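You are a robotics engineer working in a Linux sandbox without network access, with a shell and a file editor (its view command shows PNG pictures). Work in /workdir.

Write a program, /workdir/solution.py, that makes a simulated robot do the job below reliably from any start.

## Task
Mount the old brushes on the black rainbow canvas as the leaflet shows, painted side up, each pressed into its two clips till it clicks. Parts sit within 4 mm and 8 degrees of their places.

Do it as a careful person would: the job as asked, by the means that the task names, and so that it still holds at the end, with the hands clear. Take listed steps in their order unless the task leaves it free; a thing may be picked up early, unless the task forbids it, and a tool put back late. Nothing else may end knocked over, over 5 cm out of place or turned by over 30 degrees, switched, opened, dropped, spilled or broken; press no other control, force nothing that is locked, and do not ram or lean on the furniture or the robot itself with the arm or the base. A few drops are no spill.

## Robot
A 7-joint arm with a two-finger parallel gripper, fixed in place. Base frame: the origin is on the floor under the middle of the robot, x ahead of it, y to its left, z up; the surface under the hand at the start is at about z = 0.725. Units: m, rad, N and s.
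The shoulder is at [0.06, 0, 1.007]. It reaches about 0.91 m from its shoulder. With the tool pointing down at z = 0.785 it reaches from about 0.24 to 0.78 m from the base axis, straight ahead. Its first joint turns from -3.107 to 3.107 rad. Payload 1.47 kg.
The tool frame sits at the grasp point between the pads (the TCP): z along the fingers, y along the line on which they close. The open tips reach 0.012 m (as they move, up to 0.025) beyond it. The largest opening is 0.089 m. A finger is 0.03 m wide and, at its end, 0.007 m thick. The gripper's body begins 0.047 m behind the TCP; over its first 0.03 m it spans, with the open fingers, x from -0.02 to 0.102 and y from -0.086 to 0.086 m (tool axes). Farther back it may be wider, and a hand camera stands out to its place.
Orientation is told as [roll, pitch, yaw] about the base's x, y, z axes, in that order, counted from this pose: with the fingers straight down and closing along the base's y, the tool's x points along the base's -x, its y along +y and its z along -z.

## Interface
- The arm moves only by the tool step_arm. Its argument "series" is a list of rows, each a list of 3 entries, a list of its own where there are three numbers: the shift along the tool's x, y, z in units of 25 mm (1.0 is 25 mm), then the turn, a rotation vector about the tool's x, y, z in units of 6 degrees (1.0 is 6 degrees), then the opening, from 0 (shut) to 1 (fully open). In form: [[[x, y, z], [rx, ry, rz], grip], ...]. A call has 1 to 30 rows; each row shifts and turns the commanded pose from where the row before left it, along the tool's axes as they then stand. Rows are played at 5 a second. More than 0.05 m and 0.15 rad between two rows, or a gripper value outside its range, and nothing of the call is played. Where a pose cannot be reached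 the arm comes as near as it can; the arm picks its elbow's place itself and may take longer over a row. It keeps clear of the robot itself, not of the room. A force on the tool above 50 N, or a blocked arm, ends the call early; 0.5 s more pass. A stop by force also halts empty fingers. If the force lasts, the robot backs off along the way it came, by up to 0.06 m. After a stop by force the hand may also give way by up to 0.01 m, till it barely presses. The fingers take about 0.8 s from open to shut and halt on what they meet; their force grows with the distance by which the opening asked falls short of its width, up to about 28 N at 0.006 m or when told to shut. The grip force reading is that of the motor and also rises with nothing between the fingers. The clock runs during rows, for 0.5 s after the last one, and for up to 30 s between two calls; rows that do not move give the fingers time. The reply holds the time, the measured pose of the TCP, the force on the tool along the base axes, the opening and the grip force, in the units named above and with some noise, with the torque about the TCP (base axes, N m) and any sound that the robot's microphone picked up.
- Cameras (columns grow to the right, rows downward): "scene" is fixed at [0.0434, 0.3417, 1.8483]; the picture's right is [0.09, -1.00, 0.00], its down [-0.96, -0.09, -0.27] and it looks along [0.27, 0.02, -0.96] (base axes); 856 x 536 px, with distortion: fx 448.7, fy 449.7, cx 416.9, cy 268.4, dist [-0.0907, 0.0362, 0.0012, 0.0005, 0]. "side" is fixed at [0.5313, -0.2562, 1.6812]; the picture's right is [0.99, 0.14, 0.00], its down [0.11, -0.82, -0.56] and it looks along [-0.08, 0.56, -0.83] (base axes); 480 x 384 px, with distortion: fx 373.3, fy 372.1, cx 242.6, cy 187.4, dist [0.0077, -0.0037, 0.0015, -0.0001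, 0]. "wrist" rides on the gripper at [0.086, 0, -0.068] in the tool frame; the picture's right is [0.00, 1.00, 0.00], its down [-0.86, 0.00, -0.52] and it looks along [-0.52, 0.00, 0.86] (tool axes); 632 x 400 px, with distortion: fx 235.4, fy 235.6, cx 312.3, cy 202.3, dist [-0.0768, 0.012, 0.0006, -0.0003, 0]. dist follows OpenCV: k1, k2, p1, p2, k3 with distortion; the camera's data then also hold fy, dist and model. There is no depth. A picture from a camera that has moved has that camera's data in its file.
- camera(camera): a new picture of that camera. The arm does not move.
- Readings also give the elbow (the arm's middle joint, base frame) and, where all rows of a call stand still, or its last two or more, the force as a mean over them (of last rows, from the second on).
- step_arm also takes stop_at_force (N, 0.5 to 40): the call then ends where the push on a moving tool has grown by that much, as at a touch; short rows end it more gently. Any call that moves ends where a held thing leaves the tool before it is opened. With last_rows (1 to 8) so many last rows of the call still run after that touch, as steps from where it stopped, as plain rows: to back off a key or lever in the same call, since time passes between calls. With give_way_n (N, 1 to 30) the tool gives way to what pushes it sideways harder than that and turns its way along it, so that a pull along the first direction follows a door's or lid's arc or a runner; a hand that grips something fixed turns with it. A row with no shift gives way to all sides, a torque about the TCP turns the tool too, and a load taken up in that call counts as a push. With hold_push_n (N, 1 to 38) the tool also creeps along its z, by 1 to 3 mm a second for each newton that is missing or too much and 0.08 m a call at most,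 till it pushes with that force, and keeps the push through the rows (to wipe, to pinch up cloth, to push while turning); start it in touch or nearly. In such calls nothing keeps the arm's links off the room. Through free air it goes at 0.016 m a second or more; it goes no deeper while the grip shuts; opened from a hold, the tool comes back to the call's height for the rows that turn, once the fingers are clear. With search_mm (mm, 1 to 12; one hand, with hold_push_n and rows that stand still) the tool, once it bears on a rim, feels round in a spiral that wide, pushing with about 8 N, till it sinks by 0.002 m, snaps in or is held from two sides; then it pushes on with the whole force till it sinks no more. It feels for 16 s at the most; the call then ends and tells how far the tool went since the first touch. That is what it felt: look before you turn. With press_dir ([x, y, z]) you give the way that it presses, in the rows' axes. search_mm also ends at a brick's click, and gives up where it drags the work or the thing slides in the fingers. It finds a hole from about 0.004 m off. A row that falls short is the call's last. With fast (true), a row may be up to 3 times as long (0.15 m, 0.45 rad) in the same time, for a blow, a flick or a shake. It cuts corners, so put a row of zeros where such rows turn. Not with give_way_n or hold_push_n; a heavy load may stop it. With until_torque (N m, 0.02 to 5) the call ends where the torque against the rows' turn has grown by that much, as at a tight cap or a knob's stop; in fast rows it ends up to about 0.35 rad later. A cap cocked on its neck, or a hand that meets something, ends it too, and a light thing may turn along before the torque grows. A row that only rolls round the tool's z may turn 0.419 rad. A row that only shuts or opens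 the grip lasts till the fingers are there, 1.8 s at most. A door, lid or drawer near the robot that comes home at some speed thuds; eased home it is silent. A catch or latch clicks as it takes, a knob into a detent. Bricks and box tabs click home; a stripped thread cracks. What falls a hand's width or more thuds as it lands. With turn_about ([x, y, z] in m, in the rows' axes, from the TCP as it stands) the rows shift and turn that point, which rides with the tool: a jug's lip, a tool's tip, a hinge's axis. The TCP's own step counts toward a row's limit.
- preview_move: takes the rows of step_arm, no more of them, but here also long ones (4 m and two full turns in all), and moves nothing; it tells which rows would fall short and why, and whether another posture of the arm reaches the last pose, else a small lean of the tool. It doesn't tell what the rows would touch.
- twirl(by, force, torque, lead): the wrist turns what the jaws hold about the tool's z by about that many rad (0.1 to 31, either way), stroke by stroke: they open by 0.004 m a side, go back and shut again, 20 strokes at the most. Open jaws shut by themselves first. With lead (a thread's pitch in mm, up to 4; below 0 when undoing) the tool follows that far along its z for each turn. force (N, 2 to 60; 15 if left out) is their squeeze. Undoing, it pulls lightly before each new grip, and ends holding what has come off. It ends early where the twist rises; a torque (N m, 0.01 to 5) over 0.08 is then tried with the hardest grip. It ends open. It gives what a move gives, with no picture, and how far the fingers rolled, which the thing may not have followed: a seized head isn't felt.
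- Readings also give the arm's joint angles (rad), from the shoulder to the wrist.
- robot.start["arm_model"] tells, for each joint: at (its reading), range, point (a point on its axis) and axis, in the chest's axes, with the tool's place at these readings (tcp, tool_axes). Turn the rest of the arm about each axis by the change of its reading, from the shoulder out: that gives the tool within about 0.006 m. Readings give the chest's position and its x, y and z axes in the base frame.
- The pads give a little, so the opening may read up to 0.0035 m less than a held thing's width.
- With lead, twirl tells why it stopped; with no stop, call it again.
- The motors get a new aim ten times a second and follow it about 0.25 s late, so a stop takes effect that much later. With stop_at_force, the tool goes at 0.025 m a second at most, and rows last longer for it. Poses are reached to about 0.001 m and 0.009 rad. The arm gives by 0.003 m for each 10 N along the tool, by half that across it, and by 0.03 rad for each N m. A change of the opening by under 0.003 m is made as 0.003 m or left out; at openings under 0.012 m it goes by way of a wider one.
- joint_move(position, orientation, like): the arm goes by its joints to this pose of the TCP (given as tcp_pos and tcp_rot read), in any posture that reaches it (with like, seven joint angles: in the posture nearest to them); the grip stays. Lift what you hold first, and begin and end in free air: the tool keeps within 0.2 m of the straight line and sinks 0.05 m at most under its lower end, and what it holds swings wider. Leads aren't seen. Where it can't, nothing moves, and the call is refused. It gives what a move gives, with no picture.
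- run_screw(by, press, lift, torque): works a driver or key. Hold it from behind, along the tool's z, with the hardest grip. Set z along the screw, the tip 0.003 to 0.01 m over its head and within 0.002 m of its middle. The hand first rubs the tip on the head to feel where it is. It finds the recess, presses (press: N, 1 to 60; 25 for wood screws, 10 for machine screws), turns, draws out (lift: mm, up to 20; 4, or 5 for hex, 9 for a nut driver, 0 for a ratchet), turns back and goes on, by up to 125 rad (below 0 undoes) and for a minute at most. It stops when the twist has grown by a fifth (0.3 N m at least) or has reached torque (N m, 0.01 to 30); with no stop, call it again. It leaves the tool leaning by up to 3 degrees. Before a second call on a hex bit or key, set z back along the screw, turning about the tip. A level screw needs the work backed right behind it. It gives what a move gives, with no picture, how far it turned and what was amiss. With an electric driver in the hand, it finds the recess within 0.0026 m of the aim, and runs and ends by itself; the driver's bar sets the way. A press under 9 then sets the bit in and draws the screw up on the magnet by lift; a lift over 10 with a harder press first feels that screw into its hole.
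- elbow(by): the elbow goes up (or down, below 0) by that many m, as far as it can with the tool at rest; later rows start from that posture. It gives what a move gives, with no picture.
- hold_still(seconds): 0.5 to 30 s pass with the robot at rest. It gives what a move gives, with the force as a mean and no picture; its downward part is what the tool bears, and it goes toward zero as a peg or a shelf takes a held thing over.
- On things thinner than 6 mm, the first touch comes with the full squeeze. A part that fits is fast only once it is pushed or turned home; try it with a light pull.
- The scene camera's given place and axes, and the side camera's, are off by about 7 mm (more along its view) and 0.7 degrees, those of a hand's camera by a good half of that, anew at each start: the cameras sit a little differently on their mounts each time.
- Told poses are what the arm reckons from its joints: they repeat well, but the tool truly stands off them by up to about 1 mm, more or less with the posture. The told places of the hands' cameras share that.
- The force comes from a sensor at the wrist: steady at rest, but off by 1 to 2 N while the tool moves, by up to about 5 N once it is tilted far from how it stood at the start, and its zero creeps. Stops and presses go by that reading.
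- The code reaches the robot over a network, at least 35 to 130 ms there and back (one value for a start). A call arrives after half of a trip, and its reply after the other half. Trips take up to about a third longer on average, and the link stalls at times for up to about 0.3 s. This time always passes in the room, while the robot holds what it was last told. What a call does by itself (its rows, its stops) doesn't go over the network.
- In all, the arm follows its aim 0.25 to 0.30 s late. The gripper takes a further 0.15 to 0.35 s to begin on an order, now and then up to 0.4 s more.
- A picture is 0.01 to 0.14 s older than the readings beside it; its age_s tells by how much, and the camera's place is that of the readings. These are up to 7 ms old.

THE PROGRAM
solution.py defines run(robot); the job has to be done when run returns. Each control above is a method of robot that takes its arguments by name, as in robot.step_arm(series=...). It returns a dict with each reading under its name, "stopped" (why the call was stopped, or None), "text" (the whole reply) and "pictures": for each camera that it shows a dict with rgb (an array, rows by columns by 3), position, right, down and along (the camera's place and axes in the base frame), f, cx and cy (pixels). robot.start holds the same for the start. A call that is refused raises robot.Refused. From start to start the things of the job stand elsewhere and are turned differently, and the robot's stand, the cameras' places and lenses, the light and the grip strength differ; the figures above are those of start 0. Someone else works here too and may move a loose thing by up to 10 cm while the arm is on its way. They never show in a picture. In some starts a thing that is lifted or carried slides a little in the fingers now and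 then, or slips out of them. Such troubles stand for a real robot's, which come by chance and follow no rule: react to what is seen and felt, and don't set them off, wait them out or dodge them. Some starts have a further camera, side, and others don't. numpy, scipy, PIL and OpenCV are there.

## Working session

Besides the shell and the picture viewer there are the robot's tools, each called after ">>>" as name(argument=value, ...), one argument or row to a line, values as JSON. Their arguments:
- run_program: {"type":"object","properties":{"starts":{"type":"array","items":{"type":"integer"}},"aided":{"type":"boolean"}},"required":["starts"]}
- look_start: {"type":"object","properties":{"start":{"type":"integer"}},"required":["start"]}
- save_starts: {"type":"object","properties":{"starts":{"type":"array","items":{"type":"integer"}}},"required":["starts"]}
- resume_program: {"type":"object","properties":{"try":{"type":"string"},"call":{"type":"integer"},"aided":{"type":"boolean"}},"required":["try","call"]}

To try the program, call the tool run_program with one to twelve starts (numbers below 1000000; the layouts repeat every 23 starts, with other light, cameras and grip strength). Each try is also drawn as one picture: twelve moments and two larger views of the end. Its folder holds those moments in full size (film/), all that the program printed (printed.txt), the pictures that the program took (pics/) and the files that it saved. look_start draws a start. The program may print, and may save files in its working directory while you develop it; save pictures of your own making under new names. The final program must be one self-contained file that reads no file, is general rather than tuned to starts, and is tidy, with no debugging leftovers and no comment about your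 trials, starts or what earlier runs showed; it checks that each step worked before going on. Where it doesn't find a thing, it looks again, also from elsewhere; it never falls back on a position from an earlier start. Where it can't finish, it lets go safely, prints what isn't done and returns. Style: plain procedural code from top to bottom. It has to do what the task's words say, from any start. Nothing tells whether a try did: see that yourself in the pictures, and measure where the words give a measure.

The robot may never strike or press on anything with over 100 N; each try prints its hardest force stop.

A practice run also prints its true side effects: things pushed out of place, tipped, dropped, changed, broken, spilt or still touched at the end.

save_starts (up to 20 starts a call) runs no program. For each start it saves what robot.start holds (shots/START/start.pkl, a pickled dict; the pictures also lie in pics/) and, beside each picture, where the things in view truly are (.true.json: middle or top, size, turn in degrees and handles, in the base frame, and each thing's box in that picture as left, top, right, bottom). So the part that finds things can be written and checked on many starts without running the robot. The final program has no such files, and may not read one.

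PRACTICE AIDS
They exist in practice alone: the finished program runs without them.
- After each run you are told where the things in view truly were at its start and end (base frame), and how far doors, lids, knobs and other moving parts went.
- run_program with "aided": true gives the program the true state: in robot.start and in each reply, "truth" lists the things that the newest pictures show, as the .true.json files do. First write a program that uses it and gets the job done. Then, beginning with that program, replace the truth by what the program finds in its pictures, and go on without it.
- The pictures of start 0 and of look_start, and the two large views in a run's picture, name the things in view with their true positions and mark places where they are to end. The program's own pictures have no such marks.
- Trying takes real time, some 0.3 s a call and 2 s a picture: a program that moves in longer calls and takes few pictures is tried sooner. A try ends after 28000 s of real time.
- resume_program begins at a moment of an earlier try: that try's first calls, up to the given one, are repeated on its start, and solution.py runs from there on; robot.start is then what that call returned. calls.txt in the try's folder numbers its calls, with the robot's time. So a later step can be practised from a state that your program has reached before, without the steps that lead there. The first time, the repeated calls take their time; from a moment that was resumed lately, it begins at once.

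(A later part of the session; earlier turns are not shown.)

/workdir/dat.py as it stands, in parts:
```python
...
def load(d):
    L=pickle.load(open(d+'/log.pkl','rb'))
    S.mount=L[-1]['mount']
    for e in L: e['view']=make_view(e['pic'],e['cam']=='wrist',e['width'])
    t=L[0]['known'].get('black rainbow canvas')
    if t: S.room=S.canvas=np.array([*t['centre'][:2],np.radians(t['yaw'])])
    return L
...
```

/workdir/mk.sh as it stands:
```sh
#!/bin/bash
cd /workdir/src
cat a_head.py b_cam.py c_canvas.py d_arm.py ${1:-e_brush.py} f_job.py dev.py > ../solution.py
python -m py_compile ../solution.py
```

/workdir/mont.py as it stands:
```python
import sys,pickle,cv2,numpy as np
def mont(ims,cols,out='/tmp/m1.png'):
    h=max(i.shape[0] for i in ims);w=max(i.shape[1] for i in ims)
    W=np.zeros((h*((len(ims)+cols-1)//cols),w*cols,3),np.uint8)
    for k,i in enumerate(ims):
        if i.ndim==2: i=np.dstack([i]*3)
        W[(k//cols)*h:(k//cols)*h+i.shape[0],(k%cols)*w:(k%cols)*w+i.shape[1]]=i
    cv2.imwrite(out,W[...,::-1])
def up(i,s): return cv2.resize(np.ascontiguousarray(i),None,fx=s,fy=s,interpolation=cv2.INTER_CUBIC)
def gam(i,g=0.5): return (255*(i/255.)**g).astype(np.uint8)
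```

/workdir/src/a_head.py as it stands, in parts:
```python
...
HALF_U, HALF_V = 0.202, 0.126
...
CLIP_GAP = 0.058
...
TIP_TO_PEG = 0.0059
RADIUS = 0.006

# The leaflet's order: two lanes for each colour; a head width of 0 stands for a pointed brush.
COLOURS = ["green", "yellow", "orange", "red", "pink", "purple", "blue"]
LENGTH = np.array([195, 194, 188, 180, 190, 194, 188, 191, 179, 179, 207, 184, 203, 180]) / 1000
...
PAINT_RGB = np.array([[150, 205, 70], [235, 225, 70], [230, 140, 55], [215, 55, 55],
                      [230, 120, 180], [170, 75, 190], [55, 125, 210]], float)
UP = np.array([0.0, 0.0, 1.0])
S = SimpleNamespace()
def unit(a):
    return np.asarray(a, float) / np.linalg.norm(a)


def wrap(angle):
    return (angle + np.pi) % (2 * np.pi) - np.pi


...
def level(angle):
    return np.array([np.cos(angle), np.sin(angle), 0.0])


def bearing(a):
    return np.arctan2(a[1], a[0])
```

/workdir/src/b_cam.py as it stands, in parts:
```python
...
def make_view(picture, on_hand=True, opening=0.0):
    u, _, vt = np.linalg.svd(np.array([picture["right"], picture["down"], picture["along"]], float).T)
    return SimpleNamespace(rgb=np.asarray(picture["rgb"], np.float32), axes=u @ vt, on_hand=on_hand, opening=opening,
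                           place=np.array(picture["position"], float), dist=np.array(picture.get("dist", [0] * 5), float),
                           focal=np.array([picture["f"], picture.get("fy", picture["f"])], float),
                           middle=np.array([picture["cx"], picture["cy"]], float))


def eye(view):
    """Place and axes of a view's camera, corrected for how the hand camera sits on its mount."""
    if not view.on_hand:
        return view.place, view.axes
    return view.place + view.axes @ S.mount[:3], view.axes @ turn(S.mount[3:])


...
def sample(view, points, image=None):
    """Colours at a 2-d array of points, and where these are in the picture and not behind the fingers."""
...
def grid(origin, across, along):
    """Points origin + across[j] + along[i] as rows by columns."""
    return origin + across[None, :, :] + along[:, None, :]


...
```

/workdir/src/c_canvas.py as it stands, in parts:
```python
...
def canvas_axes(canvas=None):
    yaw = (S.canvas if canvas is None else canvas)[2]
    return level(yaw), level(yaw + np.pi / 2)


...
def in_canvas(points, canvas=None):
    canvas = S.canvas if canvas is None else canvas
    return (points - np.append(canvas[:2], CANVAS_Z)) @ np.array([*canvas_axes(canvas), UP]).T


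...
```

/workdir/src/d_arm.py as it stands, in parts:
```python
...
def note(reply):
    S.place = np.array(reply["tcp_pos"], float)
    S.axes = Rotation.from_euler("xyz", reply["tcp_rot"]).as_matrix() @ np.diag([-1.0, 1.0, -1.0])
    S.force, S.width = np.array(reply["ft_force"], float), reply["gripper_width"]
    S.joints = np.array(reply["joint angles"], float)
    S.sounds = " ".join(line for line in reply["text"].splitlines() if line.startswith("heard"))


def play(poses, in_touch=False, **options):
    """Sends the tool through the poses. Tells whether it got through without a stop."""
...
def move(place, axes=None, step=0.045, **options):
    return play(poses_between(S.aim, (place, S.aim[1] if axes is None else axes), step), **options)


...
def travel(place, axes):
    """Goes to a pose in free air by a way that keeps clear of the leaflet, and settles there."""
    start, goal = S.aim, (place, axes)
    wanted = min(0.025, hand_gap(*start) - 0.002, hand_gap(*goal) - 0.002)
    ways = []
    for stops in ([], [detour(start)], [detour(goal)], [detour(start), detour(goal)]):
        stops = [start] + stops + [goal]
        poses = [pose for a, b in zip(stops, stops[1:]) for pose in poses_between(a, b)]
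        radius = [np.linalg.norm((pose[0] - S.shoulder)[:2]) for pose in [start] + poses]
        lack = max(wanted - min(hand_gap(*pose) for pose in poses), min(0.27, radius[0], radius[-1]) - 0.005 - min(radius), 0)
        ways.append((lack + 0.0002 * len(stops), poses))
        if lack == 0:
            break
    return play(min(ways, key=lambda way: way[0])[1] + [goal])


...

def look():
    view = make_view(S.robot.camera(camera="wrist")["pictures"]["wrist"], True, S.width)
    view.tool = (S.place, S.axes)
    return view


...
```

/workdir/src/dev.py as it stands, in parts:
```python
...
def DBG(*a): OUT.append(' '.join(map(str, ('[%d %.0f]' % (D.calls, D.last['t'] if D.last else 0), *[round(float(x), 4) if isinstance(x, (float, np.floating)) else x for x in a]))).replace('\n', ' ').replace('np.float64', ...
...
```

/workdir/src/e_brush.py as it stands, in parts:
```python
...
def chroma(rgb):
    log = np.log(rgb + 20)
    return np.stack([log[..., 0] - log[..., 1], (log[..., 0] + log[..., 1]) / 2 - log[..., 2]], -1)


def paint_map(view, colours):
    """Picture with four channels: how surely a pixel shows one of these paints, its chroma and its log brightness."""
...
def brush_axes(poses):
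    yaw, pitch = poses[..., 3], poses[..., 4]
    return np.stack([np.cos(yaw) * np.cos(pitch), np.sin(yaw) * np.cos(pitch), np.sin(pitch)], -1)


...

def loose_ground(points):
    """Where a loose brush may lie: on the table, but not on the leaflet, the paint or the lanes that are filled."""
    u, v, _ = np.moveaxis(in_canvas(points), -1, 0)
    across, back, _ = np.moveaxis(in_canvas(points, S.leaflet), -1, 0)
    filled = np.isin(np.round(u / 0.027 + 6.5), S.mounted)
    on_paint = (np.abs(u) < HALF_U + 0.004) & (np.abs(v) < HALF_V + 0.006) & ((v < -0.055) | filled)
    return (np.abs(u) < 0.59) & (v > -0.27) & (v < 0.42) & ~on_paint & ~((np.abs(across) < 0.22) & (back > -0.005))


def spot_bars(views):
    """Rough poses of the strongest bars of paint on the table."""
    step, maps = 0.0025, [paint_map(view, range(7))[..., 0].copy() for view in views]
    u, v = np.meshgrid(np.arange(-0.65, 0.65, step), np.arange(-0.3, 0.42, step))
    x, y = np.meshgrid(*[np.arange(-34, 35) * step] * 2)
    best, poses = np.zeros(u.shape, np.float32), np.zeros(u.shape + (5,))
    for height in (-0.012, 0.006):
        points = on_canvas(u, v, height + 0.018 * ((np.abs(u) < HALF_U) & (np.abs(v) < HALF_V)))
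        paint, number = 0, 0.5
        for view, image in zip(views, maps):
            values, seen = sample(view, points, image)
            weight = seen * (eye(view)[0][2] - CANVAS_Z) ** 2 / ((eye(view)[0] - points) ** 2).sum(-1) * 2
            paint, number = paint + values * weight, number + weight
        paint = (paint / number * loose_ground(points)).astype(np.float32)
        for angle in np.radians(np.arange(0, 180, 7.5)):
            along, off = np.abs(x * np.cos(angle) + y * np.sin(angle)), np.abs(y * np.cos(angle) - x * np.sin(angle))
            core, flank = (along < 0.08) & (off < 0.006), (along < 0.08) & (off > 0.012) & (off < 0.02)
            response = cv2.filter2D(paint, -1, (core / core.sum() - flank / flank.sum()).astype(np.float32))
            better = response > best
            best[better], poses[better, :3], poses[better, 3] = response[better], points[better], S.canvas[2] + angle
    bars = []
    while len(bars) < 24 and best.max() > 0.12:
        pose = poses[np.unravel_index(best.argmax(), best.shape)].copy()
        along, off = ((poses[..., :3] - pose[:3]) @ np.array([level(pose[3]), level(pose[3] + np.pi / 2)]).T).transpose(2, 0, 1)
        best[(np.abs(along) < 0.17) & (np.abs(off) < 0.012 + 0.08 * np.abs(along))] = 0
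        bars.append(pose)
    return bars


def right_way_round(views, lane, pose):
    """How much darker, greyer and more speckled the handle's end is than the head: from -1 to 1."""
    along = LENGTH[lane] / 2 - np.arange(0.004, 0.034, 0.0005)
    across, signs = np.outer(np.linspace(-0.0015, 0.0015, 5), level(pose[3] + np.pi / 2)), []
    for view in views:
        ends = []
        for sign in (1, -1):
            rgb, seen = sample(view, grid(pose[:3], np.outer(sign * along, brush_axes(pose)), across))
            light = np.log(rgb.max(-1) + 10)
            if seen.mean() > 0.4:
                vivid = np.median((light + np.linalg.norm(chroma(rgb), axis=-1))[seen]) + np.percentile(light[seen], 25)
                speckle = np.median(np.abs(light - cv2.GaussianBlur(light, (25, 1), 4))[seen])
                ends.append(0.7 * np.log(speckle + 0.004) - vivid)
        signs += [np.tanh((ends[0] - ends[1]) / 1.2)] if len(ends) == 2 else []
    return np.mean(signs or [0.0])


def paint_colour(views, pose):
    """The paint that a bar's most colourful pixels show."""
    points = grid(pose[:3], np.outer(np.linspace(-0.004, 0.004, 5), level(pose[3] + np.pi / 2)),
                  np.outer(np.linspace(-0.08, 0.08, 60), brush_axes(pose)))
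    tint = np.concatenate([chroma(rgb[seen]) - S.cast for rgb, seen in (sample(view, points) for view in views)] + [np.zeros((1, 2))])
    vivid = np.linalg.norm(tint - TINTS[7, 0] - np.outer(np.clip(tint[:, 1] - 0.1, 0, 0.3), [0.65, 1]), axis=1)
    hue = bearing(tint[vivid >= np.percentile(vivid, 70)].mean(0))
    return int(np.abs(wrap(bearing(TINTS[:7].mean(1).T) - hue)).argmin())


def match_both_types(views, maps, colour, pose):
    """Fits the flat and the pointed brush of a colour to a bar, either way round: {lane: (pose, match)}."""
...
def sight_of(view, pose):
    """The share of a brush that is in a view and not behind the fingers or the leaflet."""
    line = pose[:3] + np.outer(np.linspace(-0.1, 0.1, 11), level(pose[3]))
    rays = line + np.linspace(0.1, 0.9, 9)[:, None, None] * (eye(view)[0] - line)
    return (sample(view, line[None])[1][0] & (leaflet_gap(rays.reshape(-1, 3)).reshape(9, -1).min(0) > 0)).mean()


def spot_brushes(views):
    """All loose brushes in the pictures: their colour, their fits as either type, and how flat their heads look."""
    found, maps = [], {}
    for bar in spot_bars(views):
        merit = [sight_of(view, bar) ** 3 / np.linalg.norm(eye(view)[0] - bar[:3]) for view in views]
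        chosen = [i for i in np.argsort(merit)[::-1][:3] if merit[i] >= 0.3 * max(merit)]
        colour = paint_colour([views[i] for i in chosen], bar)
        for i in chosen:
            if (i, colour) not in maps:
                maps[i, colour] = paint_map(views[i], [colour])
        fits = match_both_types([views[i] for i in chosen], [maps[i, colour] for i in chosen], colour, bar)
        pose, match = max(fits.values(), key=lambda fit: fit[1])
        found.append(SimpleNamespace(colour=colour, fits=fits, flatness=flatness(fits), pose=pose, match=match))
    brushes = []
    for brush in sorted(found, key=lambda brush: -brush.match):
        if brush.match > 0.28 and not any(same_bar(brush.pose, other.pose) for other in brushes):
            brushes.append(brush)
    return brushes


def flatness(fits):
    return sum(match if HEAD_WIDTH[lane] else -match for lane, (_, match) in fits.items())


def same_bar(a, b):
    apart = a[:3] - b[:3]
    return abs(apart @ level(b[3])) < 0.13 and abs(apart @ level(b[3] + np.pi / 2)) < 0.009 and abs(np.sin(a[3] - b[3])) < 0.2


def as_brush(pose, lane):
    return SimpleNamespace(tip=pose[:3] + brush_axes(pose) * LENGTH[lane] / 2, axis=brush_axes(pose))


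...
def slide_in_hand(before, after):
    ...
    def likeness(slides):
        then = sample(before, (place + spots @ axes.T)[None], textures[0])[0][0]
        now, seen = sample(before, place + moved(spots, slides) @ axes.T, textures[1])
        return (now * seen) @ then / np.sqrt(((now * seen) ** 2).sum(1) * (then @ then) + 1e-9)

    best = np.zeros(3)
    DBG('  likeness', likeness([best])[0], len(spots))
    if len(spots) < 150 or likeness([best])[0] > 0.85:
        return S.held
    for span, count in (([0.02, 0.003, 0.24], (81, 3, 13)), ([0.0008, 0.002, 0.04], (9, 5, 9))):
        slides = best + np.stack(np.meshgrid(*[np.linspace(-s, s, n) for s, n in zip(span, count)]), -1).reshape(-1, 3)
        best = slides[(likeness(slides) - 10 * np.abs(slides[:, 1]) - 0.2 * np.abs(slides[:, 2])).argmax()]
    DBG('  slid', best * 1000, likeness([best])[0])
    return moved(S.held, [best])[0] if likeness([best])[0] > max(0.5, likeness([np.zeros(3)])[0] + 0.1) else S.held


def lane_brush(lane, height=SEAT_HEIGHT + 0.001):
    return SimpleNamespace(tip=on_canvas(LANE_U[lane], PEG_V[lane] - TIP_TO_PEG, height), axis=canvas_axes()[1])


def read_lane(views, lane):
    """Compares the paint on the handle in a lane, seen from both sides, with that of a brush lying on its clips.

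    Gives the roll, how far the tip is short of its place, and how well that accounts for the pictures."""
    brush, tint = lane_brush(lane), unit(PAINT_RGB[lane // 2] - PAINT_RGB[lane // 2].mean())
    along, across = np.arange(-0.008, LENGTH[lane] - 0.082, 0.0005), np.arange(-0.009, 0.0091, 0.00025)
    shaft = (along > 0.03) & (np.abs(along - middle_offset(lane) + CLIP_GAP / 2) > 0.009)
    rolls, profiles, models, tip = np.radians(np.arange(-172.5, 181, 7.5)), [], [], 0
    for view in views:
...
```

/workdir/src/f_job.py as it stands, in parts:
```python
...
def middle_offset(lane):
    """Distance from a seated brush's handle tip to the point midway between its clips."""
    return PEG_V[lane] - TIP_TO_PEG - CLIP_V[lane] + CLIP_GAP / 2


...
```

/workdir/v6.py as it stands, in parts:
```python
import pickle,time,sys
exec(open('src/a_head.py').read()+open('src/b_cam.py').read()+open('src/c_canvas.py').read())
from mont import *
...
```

```bash
cd /workdir && python - <<'EOF'
p='src/e_brush.py'; s=open(p).read()
old=s[s.index("def read_lane"):]
new='''def lane_pose(lane):
    brush = lane_brush(lane)
    return np.array([*(brush.tip - brush.axis * LENGTH[lane] / 2), bearing(brush.axis), 0])


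def read_lane(views, lane):
    """Compares the paint on the handle in a lane, seen from both sides, with that of a brush lying on its clips.

    Gives the roll, how far the tip is short of its place, and how well that accounts for the pictures."""
    brush, tint = lane_brush(lane), unit(PAINT_RGB[lane // 2] - PAINT_RGB[lane // 2].mean())
    along, across = np.arange(-0.008, LENGTH[lane] - 0.082, 0.0005), np.arange(-44, 45) * 0.00025
    shaft = (along > 0.03) & (np.abs(along - middle_offset(lane) + CLIP_GAP / 2) > 0.009)
    rolls, profiles, errors, tip = np.radians(np.arange(-172.5, 181, 7.5)), [], 0, 0
    for view in views:
        sight = in_canvas(eye(view)[0]) - in_canvas(brush.tip)
        slant = np.arctan2(sight[0], sight[2])
        side = np.cos(slant) * canvas_axes()[0] - np.sin(slant) * UP
        rgb = sample(view, grid(brush.tip, np.outer(across, side), -np.outer(along, brush.axis)))[0]
        paint = rgb @ tint / (rgb.mean(-1) + 60)
        glare = np.clip((rgb.min(-1) - 120) / 60, 0, 1) * (np.abs(across) < 0.005)
        angle = slant + np.arcsin(np.clip(across / RADIUS, -1, 1)) - rolls[:, None]
        painted = np.clip((np.radians(135) - np.abs(wrap(angle))) / np.radians(30), 0, 1) * (np.abs(across) < RADIUS)
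        profiles.append((paint[shaft].mean(0) - np.median(paint[:6]), glare[shaft].mean(0), cv2.GaussianBlur(painted, (13, 1), 2.5)[:, 8:-8]))
        tip = tip + (rgb @ tint)[:, np.abs(across) < 0.003].mean(1)
    full = max(np.percentile([paint[8:-8] for paint, _, _ in profiles], 85), 0.12)
    for paint, glare, model in profiles:
        seen = np.clip(2 * paint / full - 0.4 + glare, 0, 1)
        errors = errors + np.min([np.abs(model - seen[8 + k:81 + k]).mean(1) + 0.001 * k * k for k in range(-7, 8)], 0) / 2
    tip = np.maximum(tip - np.median(tip[:6]), 0)
    rise = np.convolve(np.log(tip + 0.1 * np.median(tip[32:96]) + 5), [1, 1, 1, 1, 0, -1, -1, -1, -1], "valid")[:60]
    first = np.argmax(rise > 0.55 * rise.max())
    return rolls[errors.argmin()], along[4 + first + rise[first:first + 7].argmax()], 1 - errors.min()
'''
s=s.replace(old,new)
open(p,'w').write(s)
EOF
./mk.sh; cat > v37.py <<'EOF'
from dat import *
C=pickle.load(open('lanes2.pkl','rb'))
R=[];E=[]
for c in C:
    S.mount=c['mount'];views=[make_view(p,True,w) for p,w in c['pics']];lane=c['lane'];S.canvas=c['fit']
    r=read_lane(views,lane);rw=right_way_round(views,lane,lane_pose(lane))
    if abs(c['yaw'])>5 or c['tilt']>3 or rw<0.6 or r[2]<0.92: print(c['run'],lane,'yaw',c['yaw'],'tilt',c['tilt'],np.round([np.degrees(r[0]),r[1]*1000,r[2],rw],2))
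    for k in (lane+1,):
        if k<14 and '016' in c['run'] and c['share']>0.5: e=read_lane(views,k);E.append((k,round(e[2],2),int(np.degrees(e[0])),round(right_way_round(views,k,lane_pose(k)),2)))
print(len(C),sorted(E,key=lambda e:-e[1])[:20])
EOF
python v37.py
```

```text
013_start0 9 yaw 0.0 tilt 45 [-22.5    0.     0.97   0.  ]
013_start0 9 yaw 0.0 tilt 45 [-22.5    0.     0.98   0.  ]
013_start0 9 yaw 0.0 tilt 1 [7.5  0.   0.97 0.  ]
013_start0 10 yaw 0.0 tilt 1 [7.5  1.5  0.98 0.  ]
013_start1 6 yaw 1.0 tilt 1 [ 7.5  -0.5   0.98  0.  ]
013_start1 10 yaw -1.0 tilt 1 [7.5  1.5  0.98 0.  ]
013_start17 3 yaw 0.0 tilt 1 [0.   0.   0.96 0.  ]
013_start17 6 yaw 0.0 tilt 1 [7.5  0.   0.98 0.  ]
013_start18 8 yaw 0.0 tilt 22 [15.    0.5   0.95  0.  ]
013_start18 8 yaw 0.0 tilt 1 [0.   0.5  0.97 0.  ]
013_start18 12 yaw 0.0 tilt 1 [7.5  0.5  0.98 0.  ]
013_start20 9 yaw 180.0 tilt 180 [180.     0.     0.94   0.  ]
013_start20 9 yaw 1.0 tilt 24 [30.    0.    0.94  0.  ]
013_start20 9 yaw 0.0 tilt 1 [7.5  0.5  0.96 0.  ]
013_start9 2 yaw 0.0 tilt 45 [37.5   0.    0.97  0.  ]
013_start9 2 yaw 0.0 tilt 1 [ 7.5  -0.5   0.97  0.  ]
013_start9 4 yaw 0.0 tilt 1 [15.   -0.5   0.97  0.  ]
016_start25 0 yaw 1.0 tilt 1 [ 7.5  -0.5   0.95  0.  ]
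016_start25 1 yaw 1.0 tilt 1 [15.   -0.5   0.96  0.  ]
016_start25 2 yaw 0.0 tilt 1 [15.   -0.5   0.96  0.  ]
016_start25 3 yaw 0.0 tilt 1 [ 7.5  -0.5   0.94  0.  ]
016_start25 4 yaw 0.0 tilt 1 [ 7.5  -0.5   0.95  0.  ]
016_start25 5 yaw 0.0 tilt 1 [ 7.5  -0.5   0.96  0.  ]
016_start25 6 yaw 0.0 tilt 1 [7.5  0.   0.97 0.  ]
016_start25 7 yaw 0.0 tilt 1 [7.5  0.   0.97 0.  ]
016_start25 8 yaw 0.0 tilt 1 [7.5  0.5  0.95 0.  ]
016_start25 9 yaw 0.0 tilt 1 [0.   0.   0.94 0.  ]
016_start25 10 yaw 1.0 tilt 1 [7.5  1.   0.98 0.  ]
016_start25 11 yaw 0.0 tilt 1 [0.   0.   0.97 0.  ]
016_start25 12 yaw 1.0 tilt 1 [ 7.5  -0.5   0.98  0.  ]
016_start25 13 yaw 0.0 tilt 1 [ 7.5  -0.5   0.96  0.  ]
016_start27 0 yaw 0.0 tilt 1 [ 7.5  -0.5   0.96  0.  ]
016_start27 1 yaw 0.0 tilt 1 [7.5  0.   0.97 0.  ]
016_start27 2 yaw 0.0 tilt 1 [15.   -0.5   0.96  0.  ]
016_start27 3 yaw 182.0 tilt 20 [30.   -3.5   0.94  0.  ]
016_start27 3 yaw 192.0 tilt 67 [-30.    -3.5    0.93   0.  ]
016_start27 3 yaw 191.0 tilt 67 [15.    5.    0.93  0.  ]
016_start27 3 yaw 193.0 tilt 69 [-30.    -3.5    0.94   0.  ]
016_start27 3 yaw 192.0 tilt 68 [-22.5   -3.5    0.93   0.  ]
016_start27 3 yaw 191.0 tilt 66 [15.   -3.5   0.92  0.  ]
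016_start27 3 yaw 191.0 tilt 66 [22.5  -3.5   0.93  0.  ]
016_start27 3 yaw 182.0 tilt 22 [30.    5.5   0.92  0.  ]
016_start32 0 yaw 0.0 tilt 1 [7.5  0.   0.95 0.  ]
016_start32 1 yaw 0.0 tilt 1 [7.5  0.   0.97 0.  ]
016_start32 2 yaw 0.0 tilt 45 [37.5   1.    0.95  0.  ]
016_start32 2 yaw 1.0 tilt 1 [15.   -0.5   0.96  0.  ]
016_start32 3 yaw 179.0 tilt 23 [45.   -2.    0.87  0.  ]
016_start32 3 yaw 180.0 tilt 7 [30.   -3.5   0.93  0.  ]
016_start32 3 yaw 182.0 tilt 25 [30.    2.5   0.93  0.  ]
016_start32 3 yaw 183.0 tilt 25 [22.5  -3.5   0.93  0.  ]
016_start32 3 yaw 181.0 tilt 20 [30.   4.   0.9  0. ]
016_start32 3 yaw 183.0 tilt 34 [22.5  -3.5   0.93  0.  ]
016_start32 3 yaw 183.0 tilt 34 [30.   -3.5   0.93  0.  ]
016_start32 3 yaw 181.0 tilt 13 [22.5  -3.5   0.93  0.  ]
016_start34 0 yaw 0.0 tilt 1 [0.   0.   0.95 0.  ]
016_start34 1 yaw 0.0 tilt 1 [7.5  0.   0.96 0.  ]
016_start34 2 yaw 0.0 tilt 1 [15.   -0.5   0.96  0.  ]
016_start34 3 yaw 0.0 tilt 1 [7.5  0.   0.95 0.  ]
016_start34 4 yaw 0.0 tilt 1 [ 7.5  -0.5   0.97  0.  ]
016_start34 5 yaw 0.0 tilt 1 [7.5  0.   0.97 0.  ]
016_start34 6 yaw 0.0 tilt 1 [7.5  0.5  0.98 0.  ]
016_start34 7 yaw 0.0 tilt 1 [7.5  0.   0.98 0.  ]
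016_start34 8 yaw 0.0 tilt 1 [7.5  0.5  0.95 0.  ]
016_start34 9 yaw 0.0 tilt 1 [0.   0.   0.95 0.  ]
016_start34 10 yaw 0.0 tilt 1 [7.5  1.5  0.98 0.  ]
016_start34 11 yaw 0.0 tilt 1 [7.5  0.   0.97 0.  ]
016_start34 12 yaw 1.0 tilt 26 [30.    0.5   0.96  0.  ]
016_start34 12 yaw 0.0 tilt 1 [7.5  0.   0.98 0.  ]
016_start34 13 yaw 0.0 tilt 1 [15.    0.    0.97  0.  ]
016_start35 0 yaw 0.0 tilt 1 [7.5  0.   0.96 0.  ]
016_start35 1 yaw 1.0 tilt 1 [7.5  0.   0.97 0.  ]
016_start35 2 yaw 0.0 tilt 1 [15.    0.    0.96  0.  ]
016_start35 3 yaw 0.0 tilt 1 [7.5  0.   0.95 0.  ]
016_start35 4 yaw 0.0 tilt 13 [7.5  3.5  0.95 0.  ]
016_start35 4 yaw 0.0 tilt 29 [15.    0.    0.96  0.  ]
016_start35 4 yaw 0.0 tilt 45 [30.    0.5   0.96  0.  ]
016_start35 4 yaw 0.0 tilt 1 [7.5  0.   0.97 0.  ]
016_start35 5 yaw -1.0 tilt 1 [ 7.5  -0.5   0.97  0.  ]
016_start35 6 yaw 0.0 tilt 1 [7.5  0.   0.98 0.  ]
016_start35 7 yaw 0.0 tilt 1 [7.5  0.   0.98 0.  ]
016_start35 8 yaw 0.0 tilt 1 [7.5  0.5  0.95 0.  ]
016_start35 9 yaw 0.0 tilt 1 [7.5  0.   0.95 0.  ]
016_start35 10 yaw 0.0 tilt 1 [7.5  1.   0.98 0.  ]
016_start35 11 yaw 0.0 tilt 1 [0.   0.5  0.97 0.  ]
016_start35 12 yaw 1.0 tilt 1 [7.5  0.   0.98 0.  ]
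016_start35 13 yaw 0.0 tilt 1 [7.5  0.   0.98 0.  ]
016_start36 0 yaw 0.0 tilt 1 [0.   0.   0.95 0.  ]
016_start36 1 yaw 0.0 tilt 1 [7.5  0.5  0.95 0.  ]
016_start36 2 yaw 0.0 tilt 1 [15.   -0.5   0.96  0.  ]
016_start36 3 yaw 0.0 tilt 1 [7.5  0.   0.95 0.  ]
016_start36 4 yaw 0.0 tilt 1 [ 7.5  -0.5   0.95  0.  ]
016_start36 5 yaw 1.0 tilt 1 [7.5  0.   0.96 0.  ]
016_start36 6 yaw 1.0 tilt 1 [7.5  0.   0.97 0.  ]
016_start36 7 yaw 0.0 tilt 1 [7.5  0.   0.97 0.  ]
016_start36 8 yaw 0.0 tilt 1 [7.5  0.5  0.95 0.  ]
016_start36 9 yaw 0.0 tilt 1 [0.   0.   0.94 0.  ]
016_start36 10 yaw 0.0 tilt 1 [0.   1.   0.98 0.  ]
016_start36 11 yaw -1.0 tilt 1 [7.5  0.   0.97 0.  ]
016_start36 12 yaw 0.0 tilt 1 [ 7.5  -0.5   0.98  0.  ]
016_start36 13 yaw 0.0 tilt 1 [7.5  0.   0.97 0.  ]
016_start39 0 yaw 0.0 tilt 1 [0.   0.5  0.93 0.  ]
016_start39 1 yaw 0.0 tilt 1 [ 7.5  -0.5   0.95  0.  ]
016_start39 1 yaw 0.0 tilt 45 [37.5  -0.5   0.96  0.  ]
016_start39 1 yaw 0.0 tilt 1 [7.5  0.   0.95 0.  ]
016_start39 2 yaw 0.0 tilt 1 [15.    0.    0.96  0.  ]
016_start39 3 yaw 0.0 tilt 1 [7.5  0.   0.94 0.  ]
016_start39 4 yaw 0.0 tilt 1 [7.5  0.   0.95 0.  ]
016_start39 5 yaw -1.0 tilt 1 [7.5  0.   0.96 0.  ]
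016_start39 6 yaw -1.0 tilt 1 [7.5  0.5  0.97 0.  ]
016_start39 7 yaw -1.0 tilt 1 [15.    0.    0.97  0.  ]
016_start39 7 yaw 0.0 tilt 45 [-30.     0.5    0.96   0.  ]
016_start39 7 yaw -1.0 tilt 1 [7.5  0.   0.97 0.  ]
016_start39 8 yaw 0.0 tilt 1 [22.5   1.    0.94  0.  ]
016_start39 9 yaw 0.0 tilt 1 [15.    0.    0.94  0.  ]
016_start39 10 yaw 0.0 tilt 1 [7.5  1.5  0.97 0.  ]
016_start39 10 yaw 0.0 tilt 45 [-37.5    0.     0.96   0.  ]
016_start39 10 yaw 0.0 tilt 1 [7.5  1.5  0.98 0.  ]
016_start39 11 yaw 0.0 tilt 1 [7.5  0.5  0.96 0.  ]
016_start39 11 yaw 0.0 tilt 45 [-37.5    0.5    0.96   0.  ]
016_start39 11 yaw 0.0 tilt 1 [7.5  0.5  0.96 0.  ]
016_start39 11 yaw 0.0 tilt 45 [-37.5    0.5    0.96   0.  ]
016_start39 11 yaw 0.0 tilt 45 [-37.5    0.5    0.96   0.  ]
016_start39 11 yaw 0.0 tilt 1 [7.5  0.5  0.97 0.  ]
016_start39 12 yaw 45.0 tilt 90 [90.   -1.    0.96  0.  ]
016_start39 12 yaw 0.0 tilt 1 [15.    0.    0.97  0.  ]
016_start39 13 yaw 0.0 tilt 1 [15.    0.5   0.95  0.  ]
016_start39 13 yaw 1.0 tilt 45 [37.5   0.    0.94  0.  ]
016_start39 13 yaw -1.0 tilt 1 [15.    0.5   0.95  0.  ]
016_start39 13 yaw 1.0 tilt 1 [-7.5   0.5   0.92  0.  ]
016_start40 0 yaw 1.0 tilt 1 [7.5  0.   0.96 0.  ]
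016_start40 1 yaw 0.0 tilt 1 [15.    0.    0.97  0.  ]
016_start40 2 yaw 0.0 tilt 1 [ 7.5  -1.    0.97  0.  ]
016_start40 3 yaw 0.0 tilt 1 [ 0.   -0.5   0.95  0.  ]
016_start40 4 yaw 0.0 tilt 1 [0.   0.   0.96 0.  ]
016_start40 5 yaw 0.0 tilt 1 [ 7.5  -1.    0.97  0.  ]
016_start40 6 yaw 0.0 tilt 1 [ 7.5  -0.5   0.98  0.  ]
016_start40 7 yaw 0.0 tilt 1 [7.5  0.   0.98 0.  ]
016_start40 8 yaw 0.0 tilt 1 [0.   0.5  0.95 0.  ]
016_start40 9 yaw 0.0 tilt 1 [0.   0.   0.95 0.  ]
016_start40 10 yaw 0.0 tilt 1 [7.5  1.5  0.98 0.  ]
016_start40 11 yaw 0.0 tilt 1 [7.5  0.   0.98 0.  ]
016_start40 12 yaw 0.0 tilt 1 [15.    0.    0.98  0.  ]
016_start40 13 yaw 0.0 tilt 1 [ 7.5  -0.5   0.96  0.  ]
016_start42 0 yaw 1.0 tilt 45 [-37.5    1.5    0.95   0.  ]
016_start42 0 yaw 0.0 tilt 1 [15.    0.5   0.95  0.  ]
016_start42 1 yaw 1.0 tilt 1 [15.    0.    0.97  0.  ]
016_start42 2 yaw 0.0 tilt 1 [15.    0.    0.97  0.  ]
016_start42 3 yaw 0.0 tilt 1 [15.    0.5   0.96  0.  ]
016_start42 4 yaw 0.0 tilt 1 [7.5  0.5  0.97 0.  ]
016_start42 5 yaw 0.0 tilt 1 [15.    0.    0.97  0.  ]
016_start42 6 yaw 0.0 tilt 1 [7.5  0.   0.98 0.  ]
016_start42 6 yaw 0.0 tilt 45 [-37.5   -0.5    0.97   0.  ]
016_start42 6 yaw 0.0 tilt 1 [7.5  0.5  0.98 0.  ]
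016_start42 7 yaw 0.0 tilt 1 [7.5  0.5  0.98 0.  ]
016_start42 8 yaw 1.0 tilt 1 [7.5  1.   0.94 0.  ]
016_start42 9 yaw 0.0 tilt 1 [7.5  0.5  0.95 0.  ]
016_start42 10 yaw 0.0 tilt 1 [7.5  1.5  0.98 0.  ]
016_start42 11 yaw 0.0 tilt 1 [7.5  0.5  0.97 0.  ]
016_start42 11 yaw 0.0 tilt 45 [-37.5    1.     0.96   0.  ]
016_start42 11 yaw 0.0 tilt 1 [7.5  0.5  0.98 0.  ]
016_start42 12 yaw 0.0 tilt 1 [15.    0.    0.98  0.  ]
016_start42 13 yaw 0.0 tilt 1 [7.5  0.5  0.97 0.  ]
163 [(13, np.float64(0.78), -172, np.float64(0.0)), (1, np.float64(0.77), 172, np.float64(0.0)), (2, np.float64(0.77), 172, np.float64(0.0)), (6, np.float64(0.77), 172, np.float64(0.0)), (7, np.float64(0.77), 172, np.float64(0.0)), (9, np.float64(0.77), 172, np.float64(0.0)), (11, np.float64(0.77), 172, np.float64(0.0)), (12, np.float64(0.77), 172, np.float64(0.0)), (13, np.float64(0.77), 172, np.float64(0.0)), (13, np.float64(0.77), -172, np.float64(0.0)), (6, np.float64(0.77), 172, np.float64(0.0)), (10, np.float64(0.77), 172, np.float64(0.0)), (12, np.float64(0.77), 172, np.float64(0.0)), (1, np.float64(0.77), 172, np.float64(0.0)), (2, np.float64(0.77), 172, np.float64(0.0)), (3, np.float64(0.77), 172, np.float64(0.0)), (4, np.float64(0.77), 172, np.float64(0.0)), (5, np.float64(0.77), 172, np.float64(0.0)), (6, np.float64(0.77), 172, np.float64(0.0)), (7, np.float64(0.77), 172, np.float64(0.0))]
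```

```bash
cd /workdir && cat > v38.py <<'EOF'
from dat import *
C=pickle.load(open('lanes2.pkl','rb'))
A={0:[],1:[]}
for c in C:
    S.mount=c['mount'];views=[make_view(p,True,w) for p,w in c['pics']];lane=c['lane'];S.canvas=c['fit']
    pose=lane_pose(lane);along = LENGTH[lane] / 2 - np.arange(0.004, 0.034, 0.0005)
    across= np.outer(np.linspace(-0.0015, 0.0015, 5), level(pose[3] + np.pi / 2));r=[]
    for view in views:
        rgb, seen = sample(view, grid(pose[:3], np.outer(along, brush_axes(pose)), across))
        light = np.log(rgb.max(-1) + 10)
        r.append([np.median(np.abs(light - cv2.GaussianBlur(light, (25, 1), 4))),seen.mean(),sample(view, grid(pose[:3], np.outer(-along, brush_axes(pose)), across))[1].mean()])
    r=np.array(r);rev=abs(c['yaw'])>170 and c['tilt']<100
    A[rev].append([r[:,0].max(),r[:,0].mean(),r[:,2].mean(),lane,c['tilt']])
for k in A:
    a=np.array(A[k]);print(k,np.percentile(a[:,:3],[0,2,10,50,100],axis=0).T);print(a[np.argsort(a[:,0])[::-1 if k else 1][:5]])
c=[c for c in C if c['run']=='016_start32' and c['lane']==3][1];d=[c for c in C if c['run']=='016_start25' and c['lane']==3][0]
cv2.imwrite('/tmp/m1.png',np.vstack([np.hstack([p['rgb'] for p,w in x['pics']]) for x in (c,d)])[...,::-1])
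EOF
python v38.py
```

```text
0 [[0.013 0.027 0.036 0.051 0.098]
 [0.013 0.025 0.032 0.047 0.095]
 [0.    0.    0.    0.    0.543]]
[[  0.013   0.013   0.      9.    180.   ]
 [  0.025   0.024   0.     10.      1.   ]
 [  0.026   0.025   0.323   9.      1.   ]
 [  0.028   0.025   0.15   11.      1.   ]
 [  0.031   0.03    0.     10.      1.   ]]
1 [[0.002 0.002 0.002 0.003 0.014]
 [0.001 0.002 0.002 0.002 0.008]
 [0.    0.005 0.018 0.055 0.118]]
[[ 0.014  0.008  0.095  3.    20.   ]
 [ 0.011  0.006  0.1    3.    23.   ]
 [ 0.011  0.007  0.028  3.    22.   ]
 [ 0.007  0.004  0.118  3.    25.   ]
 [ 0.006  0.004  0.063  3.    13.   ]]
```

View /tmp/m1.png

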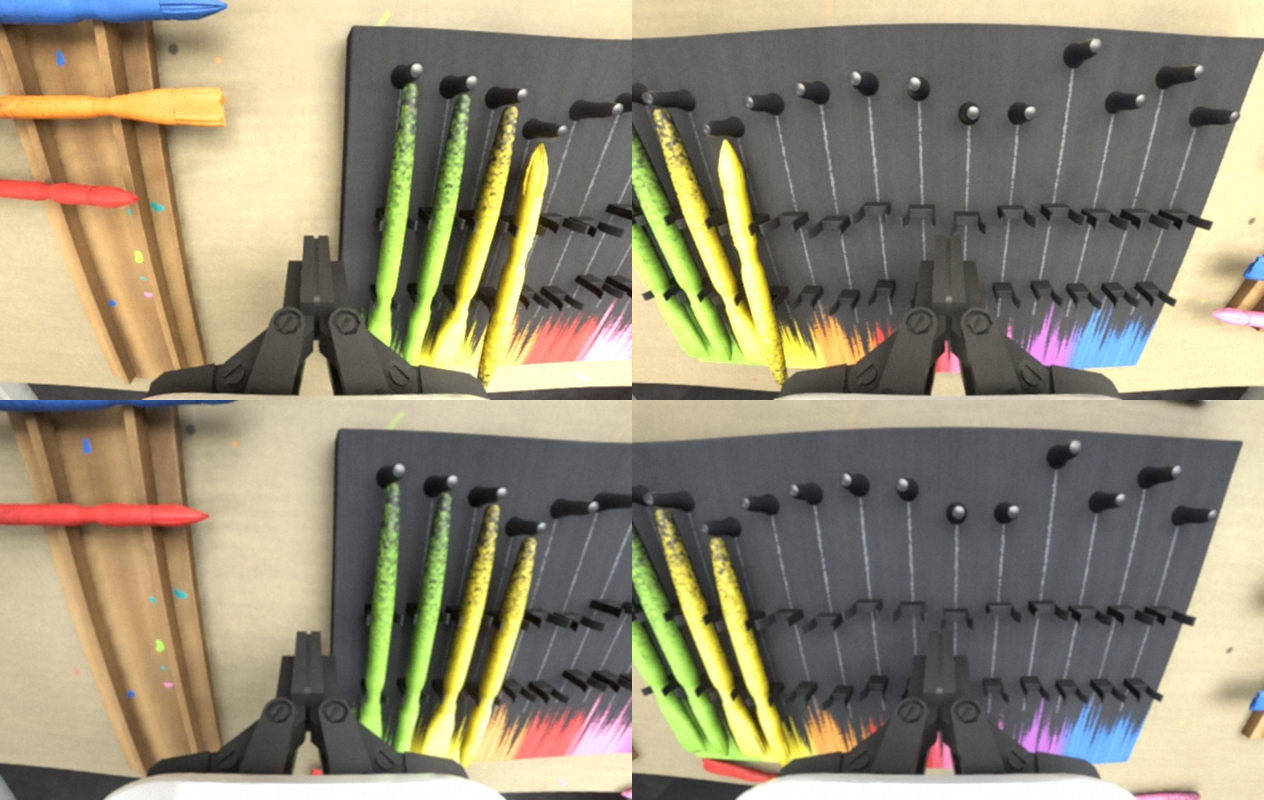

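```bash
cd /workdir && python - <<'EOF'
p='src/e_brush.py'; s=open(p).read()
old=s[s.index("def right_way_round"):s.index("def paint_colour")]
new='''def end_looks(view, lane, pose, sign):
    """How speckled and how vivid the handle's end (sign 1) or the head (sign -1) of a brush is, or None if it is hidden."""
    along = np.outer(sign * (LENGTH[lane] / 2 - np.arange(0.004, 0.034, 0.0005)), brush_axes(pose))
    rgb, seen = sample(view, grid(pose[:3], along, np.outer(np.linspace(-0.0015, 0.0015, 5), level(pose[3] + np.pi / 2))))
    if seen.mean() < 0.4:
        return None
    light = np.log(rgb.max(-1) + 10)
    vivid = np.median((light + np.linalg.norm(chroma(rgb), axis=-1))[seen]) + np.percentile(light[seen], 25)
    return np.median(np.abs(light - cv2.GaussianBlur(light, (25, 1), 4))[seen]), vivid


def right_way_round(views, lane, pose):
    """How much duller and more speckled the handle's end is than the head: from -1 to 1."""
    ends = [(end_looks(view, lane, pose, 1), end_looks(view, lane, pose, -1)) for view in views]
    signs = [np.tanh(0.6 * np.log((tip[0] + 0.004) / (head[0] + 0.004)) + (head[1] - tip[1]) / 1.2) for tip, head in ends if tip and head]
    return np.mean(signs or [0.0])


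'''
s=s.replace(old,new)
s=s.replace('''def loose_ground(points):
    """Where a loose brush may lie: on the table, but not on the leaflet, the paint or the lanes that are filled."""
    u, v, _ = np.moveaxis(in_canvas(points), -1, 0)
    across, back, _ = np.moveaxis(in_canvas(points, S.leaflet), -1, 0)
    filled = np.isin(np.round(u / 0.027 + 6.5), S.mounted)
    on_paint = (np.abs(u) < HALF_U + 0.004) & (np.abs(v) < HALF_V + 0.006) & ((v < -0.055) | filled)
    return (np.abs(u) < 0.59) & (v > -0.27) & (v < 0.42) & ~on_paint & ~((np.abs(across) < 0.22) & (back > -0.005))
''','''def loose_ground(points, colours):
    """Where paint of these colours belongs to loose brushes: not on the leaflet, in its band or in a filled lane."""
    u, v, _ = np.moveaxis(in_canvas(points), -1, 0)
    across, back, _ = np.moveaxis(in_canvas(points, S.leaflet), -1, 0)
    lane = np.clip(np.round(u / 0.027 + 6.5), 0, 13)
    fixed = np.isin(lane // 2, colours) & ((v < -0.055) | np.isin(lane, S.mounted))
    fixed &= (np.abs(u) < HALF_U + 0.004) & (np.abs(v) < HALF_V + 0.006)
    return (np.abs(u) < 0.59) & (v > -0.35) & (v < 0.42) & ~fixed & ~((np.abs(across) < 0.22) & (back > -0.005))
''')
s=s.replace('''def spot_bars(views):
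    """Rough poses of the strongest bars of paint on the table."""
    step, maps = 0.0025, [paint_map(view, range(7))[..., 0].copy() for view in views]
    u, v = np.meshgrid(np.arange(-0.65, 0.65, step), np.arange(-0.3, 0.42, step))''','''def spot_bars(views, colours):
    """Rough poses of the strongest bars of these paints on the table."""
    step, maps = 0.0025, [paint_map(view, colours)[..., 0].copy() for view in views]
    u, v = np.meshgrid(np.arange(-0.65, 0.65, step), np.arange(-0.35, 0.42, step))''')
s=s.replace("loose_ground(points)).astype","loose_ground(points, colours)).astype").replace("while len(bars) < 24 and","while len(bars) < 3 + 3 * len(colours) and")
old=s[s.index("def spot_brushes"):s.index("def flatness")]
new='''def spot_brushes(views, colours, known=()):
    """Adds to the known loose brushes those of these colours: their fits as either type, and how flat their heads look."""
    found, maps = [], {}
    for bar in spot_bars(views, colours):
        merit = [sight_of(view, bar) ** 3 / np.linalg.norm(eye(view)[0] - bar[:3]) for view in views]
        chosen = [i for i in np.argsort(merit)[::-1][:3] if merit[i] >= 0.3 * max(merit)]
        colour = paint_colour([views[i] for i in chosen], bar)
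        if colour in colours:
            maps.update({(i, colour): paint_map(views[i], [colour]) for i in chosen if (i, colour) not in maps})
            fits = match_both_types([views[i] for i in chosen], [maps[i, colour] for i in chosen], colour, bar)
            pose, match = max(fits.values(), key=lambda fit: fit[1])
            found.append(SimpleNamespace(colour=colour, fits=fits, flatness=flatness(fits), pose=pose, match=match))
    brushes = list(known)
    for brush in sorted(found, key=lambda brush: -brush.match):
        if brush.match > 0.28 and not is_mounted(brush.pose) and not any(same_bar(brush.pose, other.pose) for other in brushes):
            brushes.append(brush)
    return brushes


'''
s=s.replace(old,new)
s=s.replace('''def as_brush(pose, lane):''','''def is_mounted(pose):
    return any(same_bar(pose, lane_pose(lane)) and pose[2] < lane_pose(lane)[2] + 0.007 for lane in S.mounted)


def as_brush(pose, lane):''')
s=s.replace("max(0.5, likeness([np.zeros(3)])[0] + 0.1)","max(0.75, likeness([np.zeros(3)])[0] + 0.1)")
s=s.replace("angle = slant + np.arcsin(np.clip(across / RADIUS, -1, 1)) - rolls[:, None]","angle = slant + np.arcsin(np.clip(across / RADIUS, -1, 1)) - rolls[:, None] - PAINT_SKEW")
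open(p,'w').write(s)

p='src/a_head.py'; s=open(p).read()
s=s.replace("RADIUS = 0.006\n","RADIUS = 0.006\nPAINT_SKEW = 0.13\n")
open(p,'w').write(s)

p='src/d_arm.py'; s=open(p).read()
s=s.replace('''    S.sounds = " ".join(line for line in reply["text"].splitlines() if line.startswith("heard"))
''','''    S.clicked |= any(line.startswith("heard") and ("snap" in line or "click" in line) for line in reply["text"].splitlines())
''')
s=s.replace('''    return play(min(ways, key=lambda way: way[0])[1] + [goal])
''','''    if play(min(ways, key=lambda way: way[0])[1] + [goal]):
        return True
    move(S.aim[0] + 0.04 * UP, step=0.01)
    return False
''')
s=s.replace('''"""Goes to a pose in free air by a way that keeps clear of the leaflet, and settles there."""''','''"""Goes to a pose in free air by a way that keeps clear of the leaflet. Tells whether it got there; if not, it rises."""''')
s=s.replace('''def look():''','''def held_fast():
    """Tries what the fingers have shut on with a light pull, and tells whether it resists."""
    grip = S.aim
    play([grip] * 2, in_touch=True)
    rest = S.force[2]
    play([(grip[0] + 0.004 * UP, grip[1])] * 4, in_touch=True)
    DBG('  pull', rest, S.force)
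    if S.force[2] > min(rest, S.free_force) - 1.2:
        return False
    play([grip] * 2, in_touch=True)
    return True


def look():''')
open(p,'w').write(s)
EOF
grep -h "shut\|regrip" runs/016_start39/dbg.txt | grep -v truth | head -12 | cut -c1-150; grep -h -A14 "LANE 2 True" runs/016_start27/dbg.txt | head -0;  grep -h "  press" runs/016_start39/dbg.txt | head -8 | cut -c1-150; grep -h "down " runs/016_start39/dbg.txt | head -14 | cut -c1-130
```

```text
[26 60] shut 0.012 [0.  0.2 0.3] [-0.402 -0.36   0.9  ]
[52 94] shut 0.012 [0.3 0.  0.1] [ 0.402 -0.389 -0.2  ]
[67 115] regrip 0.0 0.58 0.0 True 0.012 [1.328 0.297 0.3  ]
[74 126] regrip 0.0 0.0 0.0 True 0.012 [0.265 0.495 0.2  ]
[85 141] regrip 0.56 0.0 0.0 True 0.0129 [0.754 0.034 0.268]
[106 168] shut 0.012 [0.2 0.6 0.4] [ 0.79  -0.847  0.   ]
[132 204] shut 0.012 [0.5 0.3 0.4] [-0.601  0.053  0.4  ]
[160 243] shut 0.012 [-1.1  0.   4.9] [ 0.516 -0.874 -0.815]
[187 281] shut 0.012 [0.4 0.3 0.5] [ 0.911 -0.087 -0.3  ]
[214 316] shut 0.012 [0.5 0.1 0.5] [-0.452  0.034  0.   ]
[237 348] shut 0.012 [0.6 0.7 0.4] [-0.09   0.076 -0.6  ]
[252 369] regrip 0.56 0.0 0.0 True 0.0129 [ 0.621  0.462 -0.119]
[41 78]   press [-0.761 -1.151 -3.   ] [-0.037 -0.503  0.   ] [-0.8 -0.3  6.4] 
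[42 79]   press [-1.475 -2.14  -5.5  ] [-0.037 -0.403 -0.1  ] [-0.6 -0.6  9.4] 
[43 80]   press [-2.169 -3.16  -8.   ] [-0.237 -0.203 -0.3  ] [-0.5 -1.4 15.1] 
[44 81]   press [ -2.854  -4.259 -10.5  ] [-0.237 -0.203 -0.8  ] [ 0.5  0.2 16.8] heard: snap
[96 154]   press [-0.838 -1.097 -3.   ] [-0.477 -0.092  0.1  ] [-0.6 -0.2  5.6] 
[97 155]   press [-1.596 -2.031 -5.5  ] [-0.377 -0.092 -0.1  ] [-1.1  0.   9.8] 
[98 155]   press [-2.404 -2.945 -8.   ] [-0.577 -0.192 -0.9  ] [-0.5  0.1 12.2] heard: snap
[121 188]   press [-0.902 -1.044 -3.   ] [-0.024 -0.399  0.   ] [ 0.2 -0.3  5.7] 
[25 59] down short -0.8 low 18.6052 err [-0.123 -0.316  0.8  ] [0.  0.  0.1] [ 0.848  0.445  0.545  2.171 -0.386  0.62  -0.846]
[51 92] down short 0.1 low 19.6 err [ 0.483 -0.448 -0.1  ] [0.1 0.  0.2] [ 0.735  0.621  0.536  1.892 -0.45   0.75  -0.993]
[105 167] down short 0.0 low 19.4202 err [ 0.812 -0.987  0.   ] [0.2 0.5 0.5] [ 0.545  0.417  0.852  2.334 -0.565  0.599 -0.679]
[131 202] down short -0.4 low 1.0351 err [-0.601  0.053  0.4  ] [0.2 0.4 0.9] [-0.625  0.347  0.438  2.361 -0.311  0.483 -2.393]
[158 241] down short 1.4999 low 1.0889 err [ 0.24  -0.052 -1.5  ] [0.1 0.5 0.9] [ 0.339  1.307 -0.178  0.644  0.187  0.998  1.031]
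[186 280] down short 0.5 low 19.97 err [ 0.911 -0.087 -0.5  ] [0.4 0.2 0.6] [ 0.915  0.953  0.538  1.311 -0.511  1.014 -0.977]
[213 315] down short -0.2 low 19.27 err [-0.511 -0.047  0.2  ] [0.4 0.  0.3] [ 0.85   0.815  0.564  1.58  -0.518  0.899 -0.909]
[236 347] down short 0.6 low 20.1 err [-0.149 -0.005 -0.6  ] [0.4 0.8 0.4] [ 0.805  0.571  0.581  1.991 -0.468  0.714 -0.841]
[291 424] down short -1.1 low 18.4 err [-0.371  0.216  1.1  ] [0.2 0.9 0.5] [ 0.098  0.932  0.037  1.227 -0.037  0.984  0.88 ]
[318 464] down short 0.5 low 19.965 err [-0.496  0.023 -0.5  ] [-0.2  0.7  0.7] [-0.113  0.461 -0.061  2.047  0.047  0.635  0.532]
[359 540] down short 1.4459 low 1.0215 err [-0.966  0.935 -1.446] [0.  0.9 0.9] [ 0.017  1.403  0.625  0.62  -0.744  0.867 -1.927]
[417 622] down short -0.7931 low 20.5042 err [0.156 0.787 0.793] [-0.4  0.8  0.3] [-0.286  0.754  0.367  1.593 -0.325  0.864  0.94
[518 756] down short -0.6073 low 6.3106 err [-0.751 -0.559  0.607] [-0.3  0.7  0.3] [ 0.983  1.264  0.63   0.831 -0.855  1.042  0.
[567 827] down short -1.4684 low 1.9368 err [-0.367  0.057  1.468] [-0.6  0.   0.1] [-0.108  1.012 -0.222  1.117  0.311  1.178  0.
```

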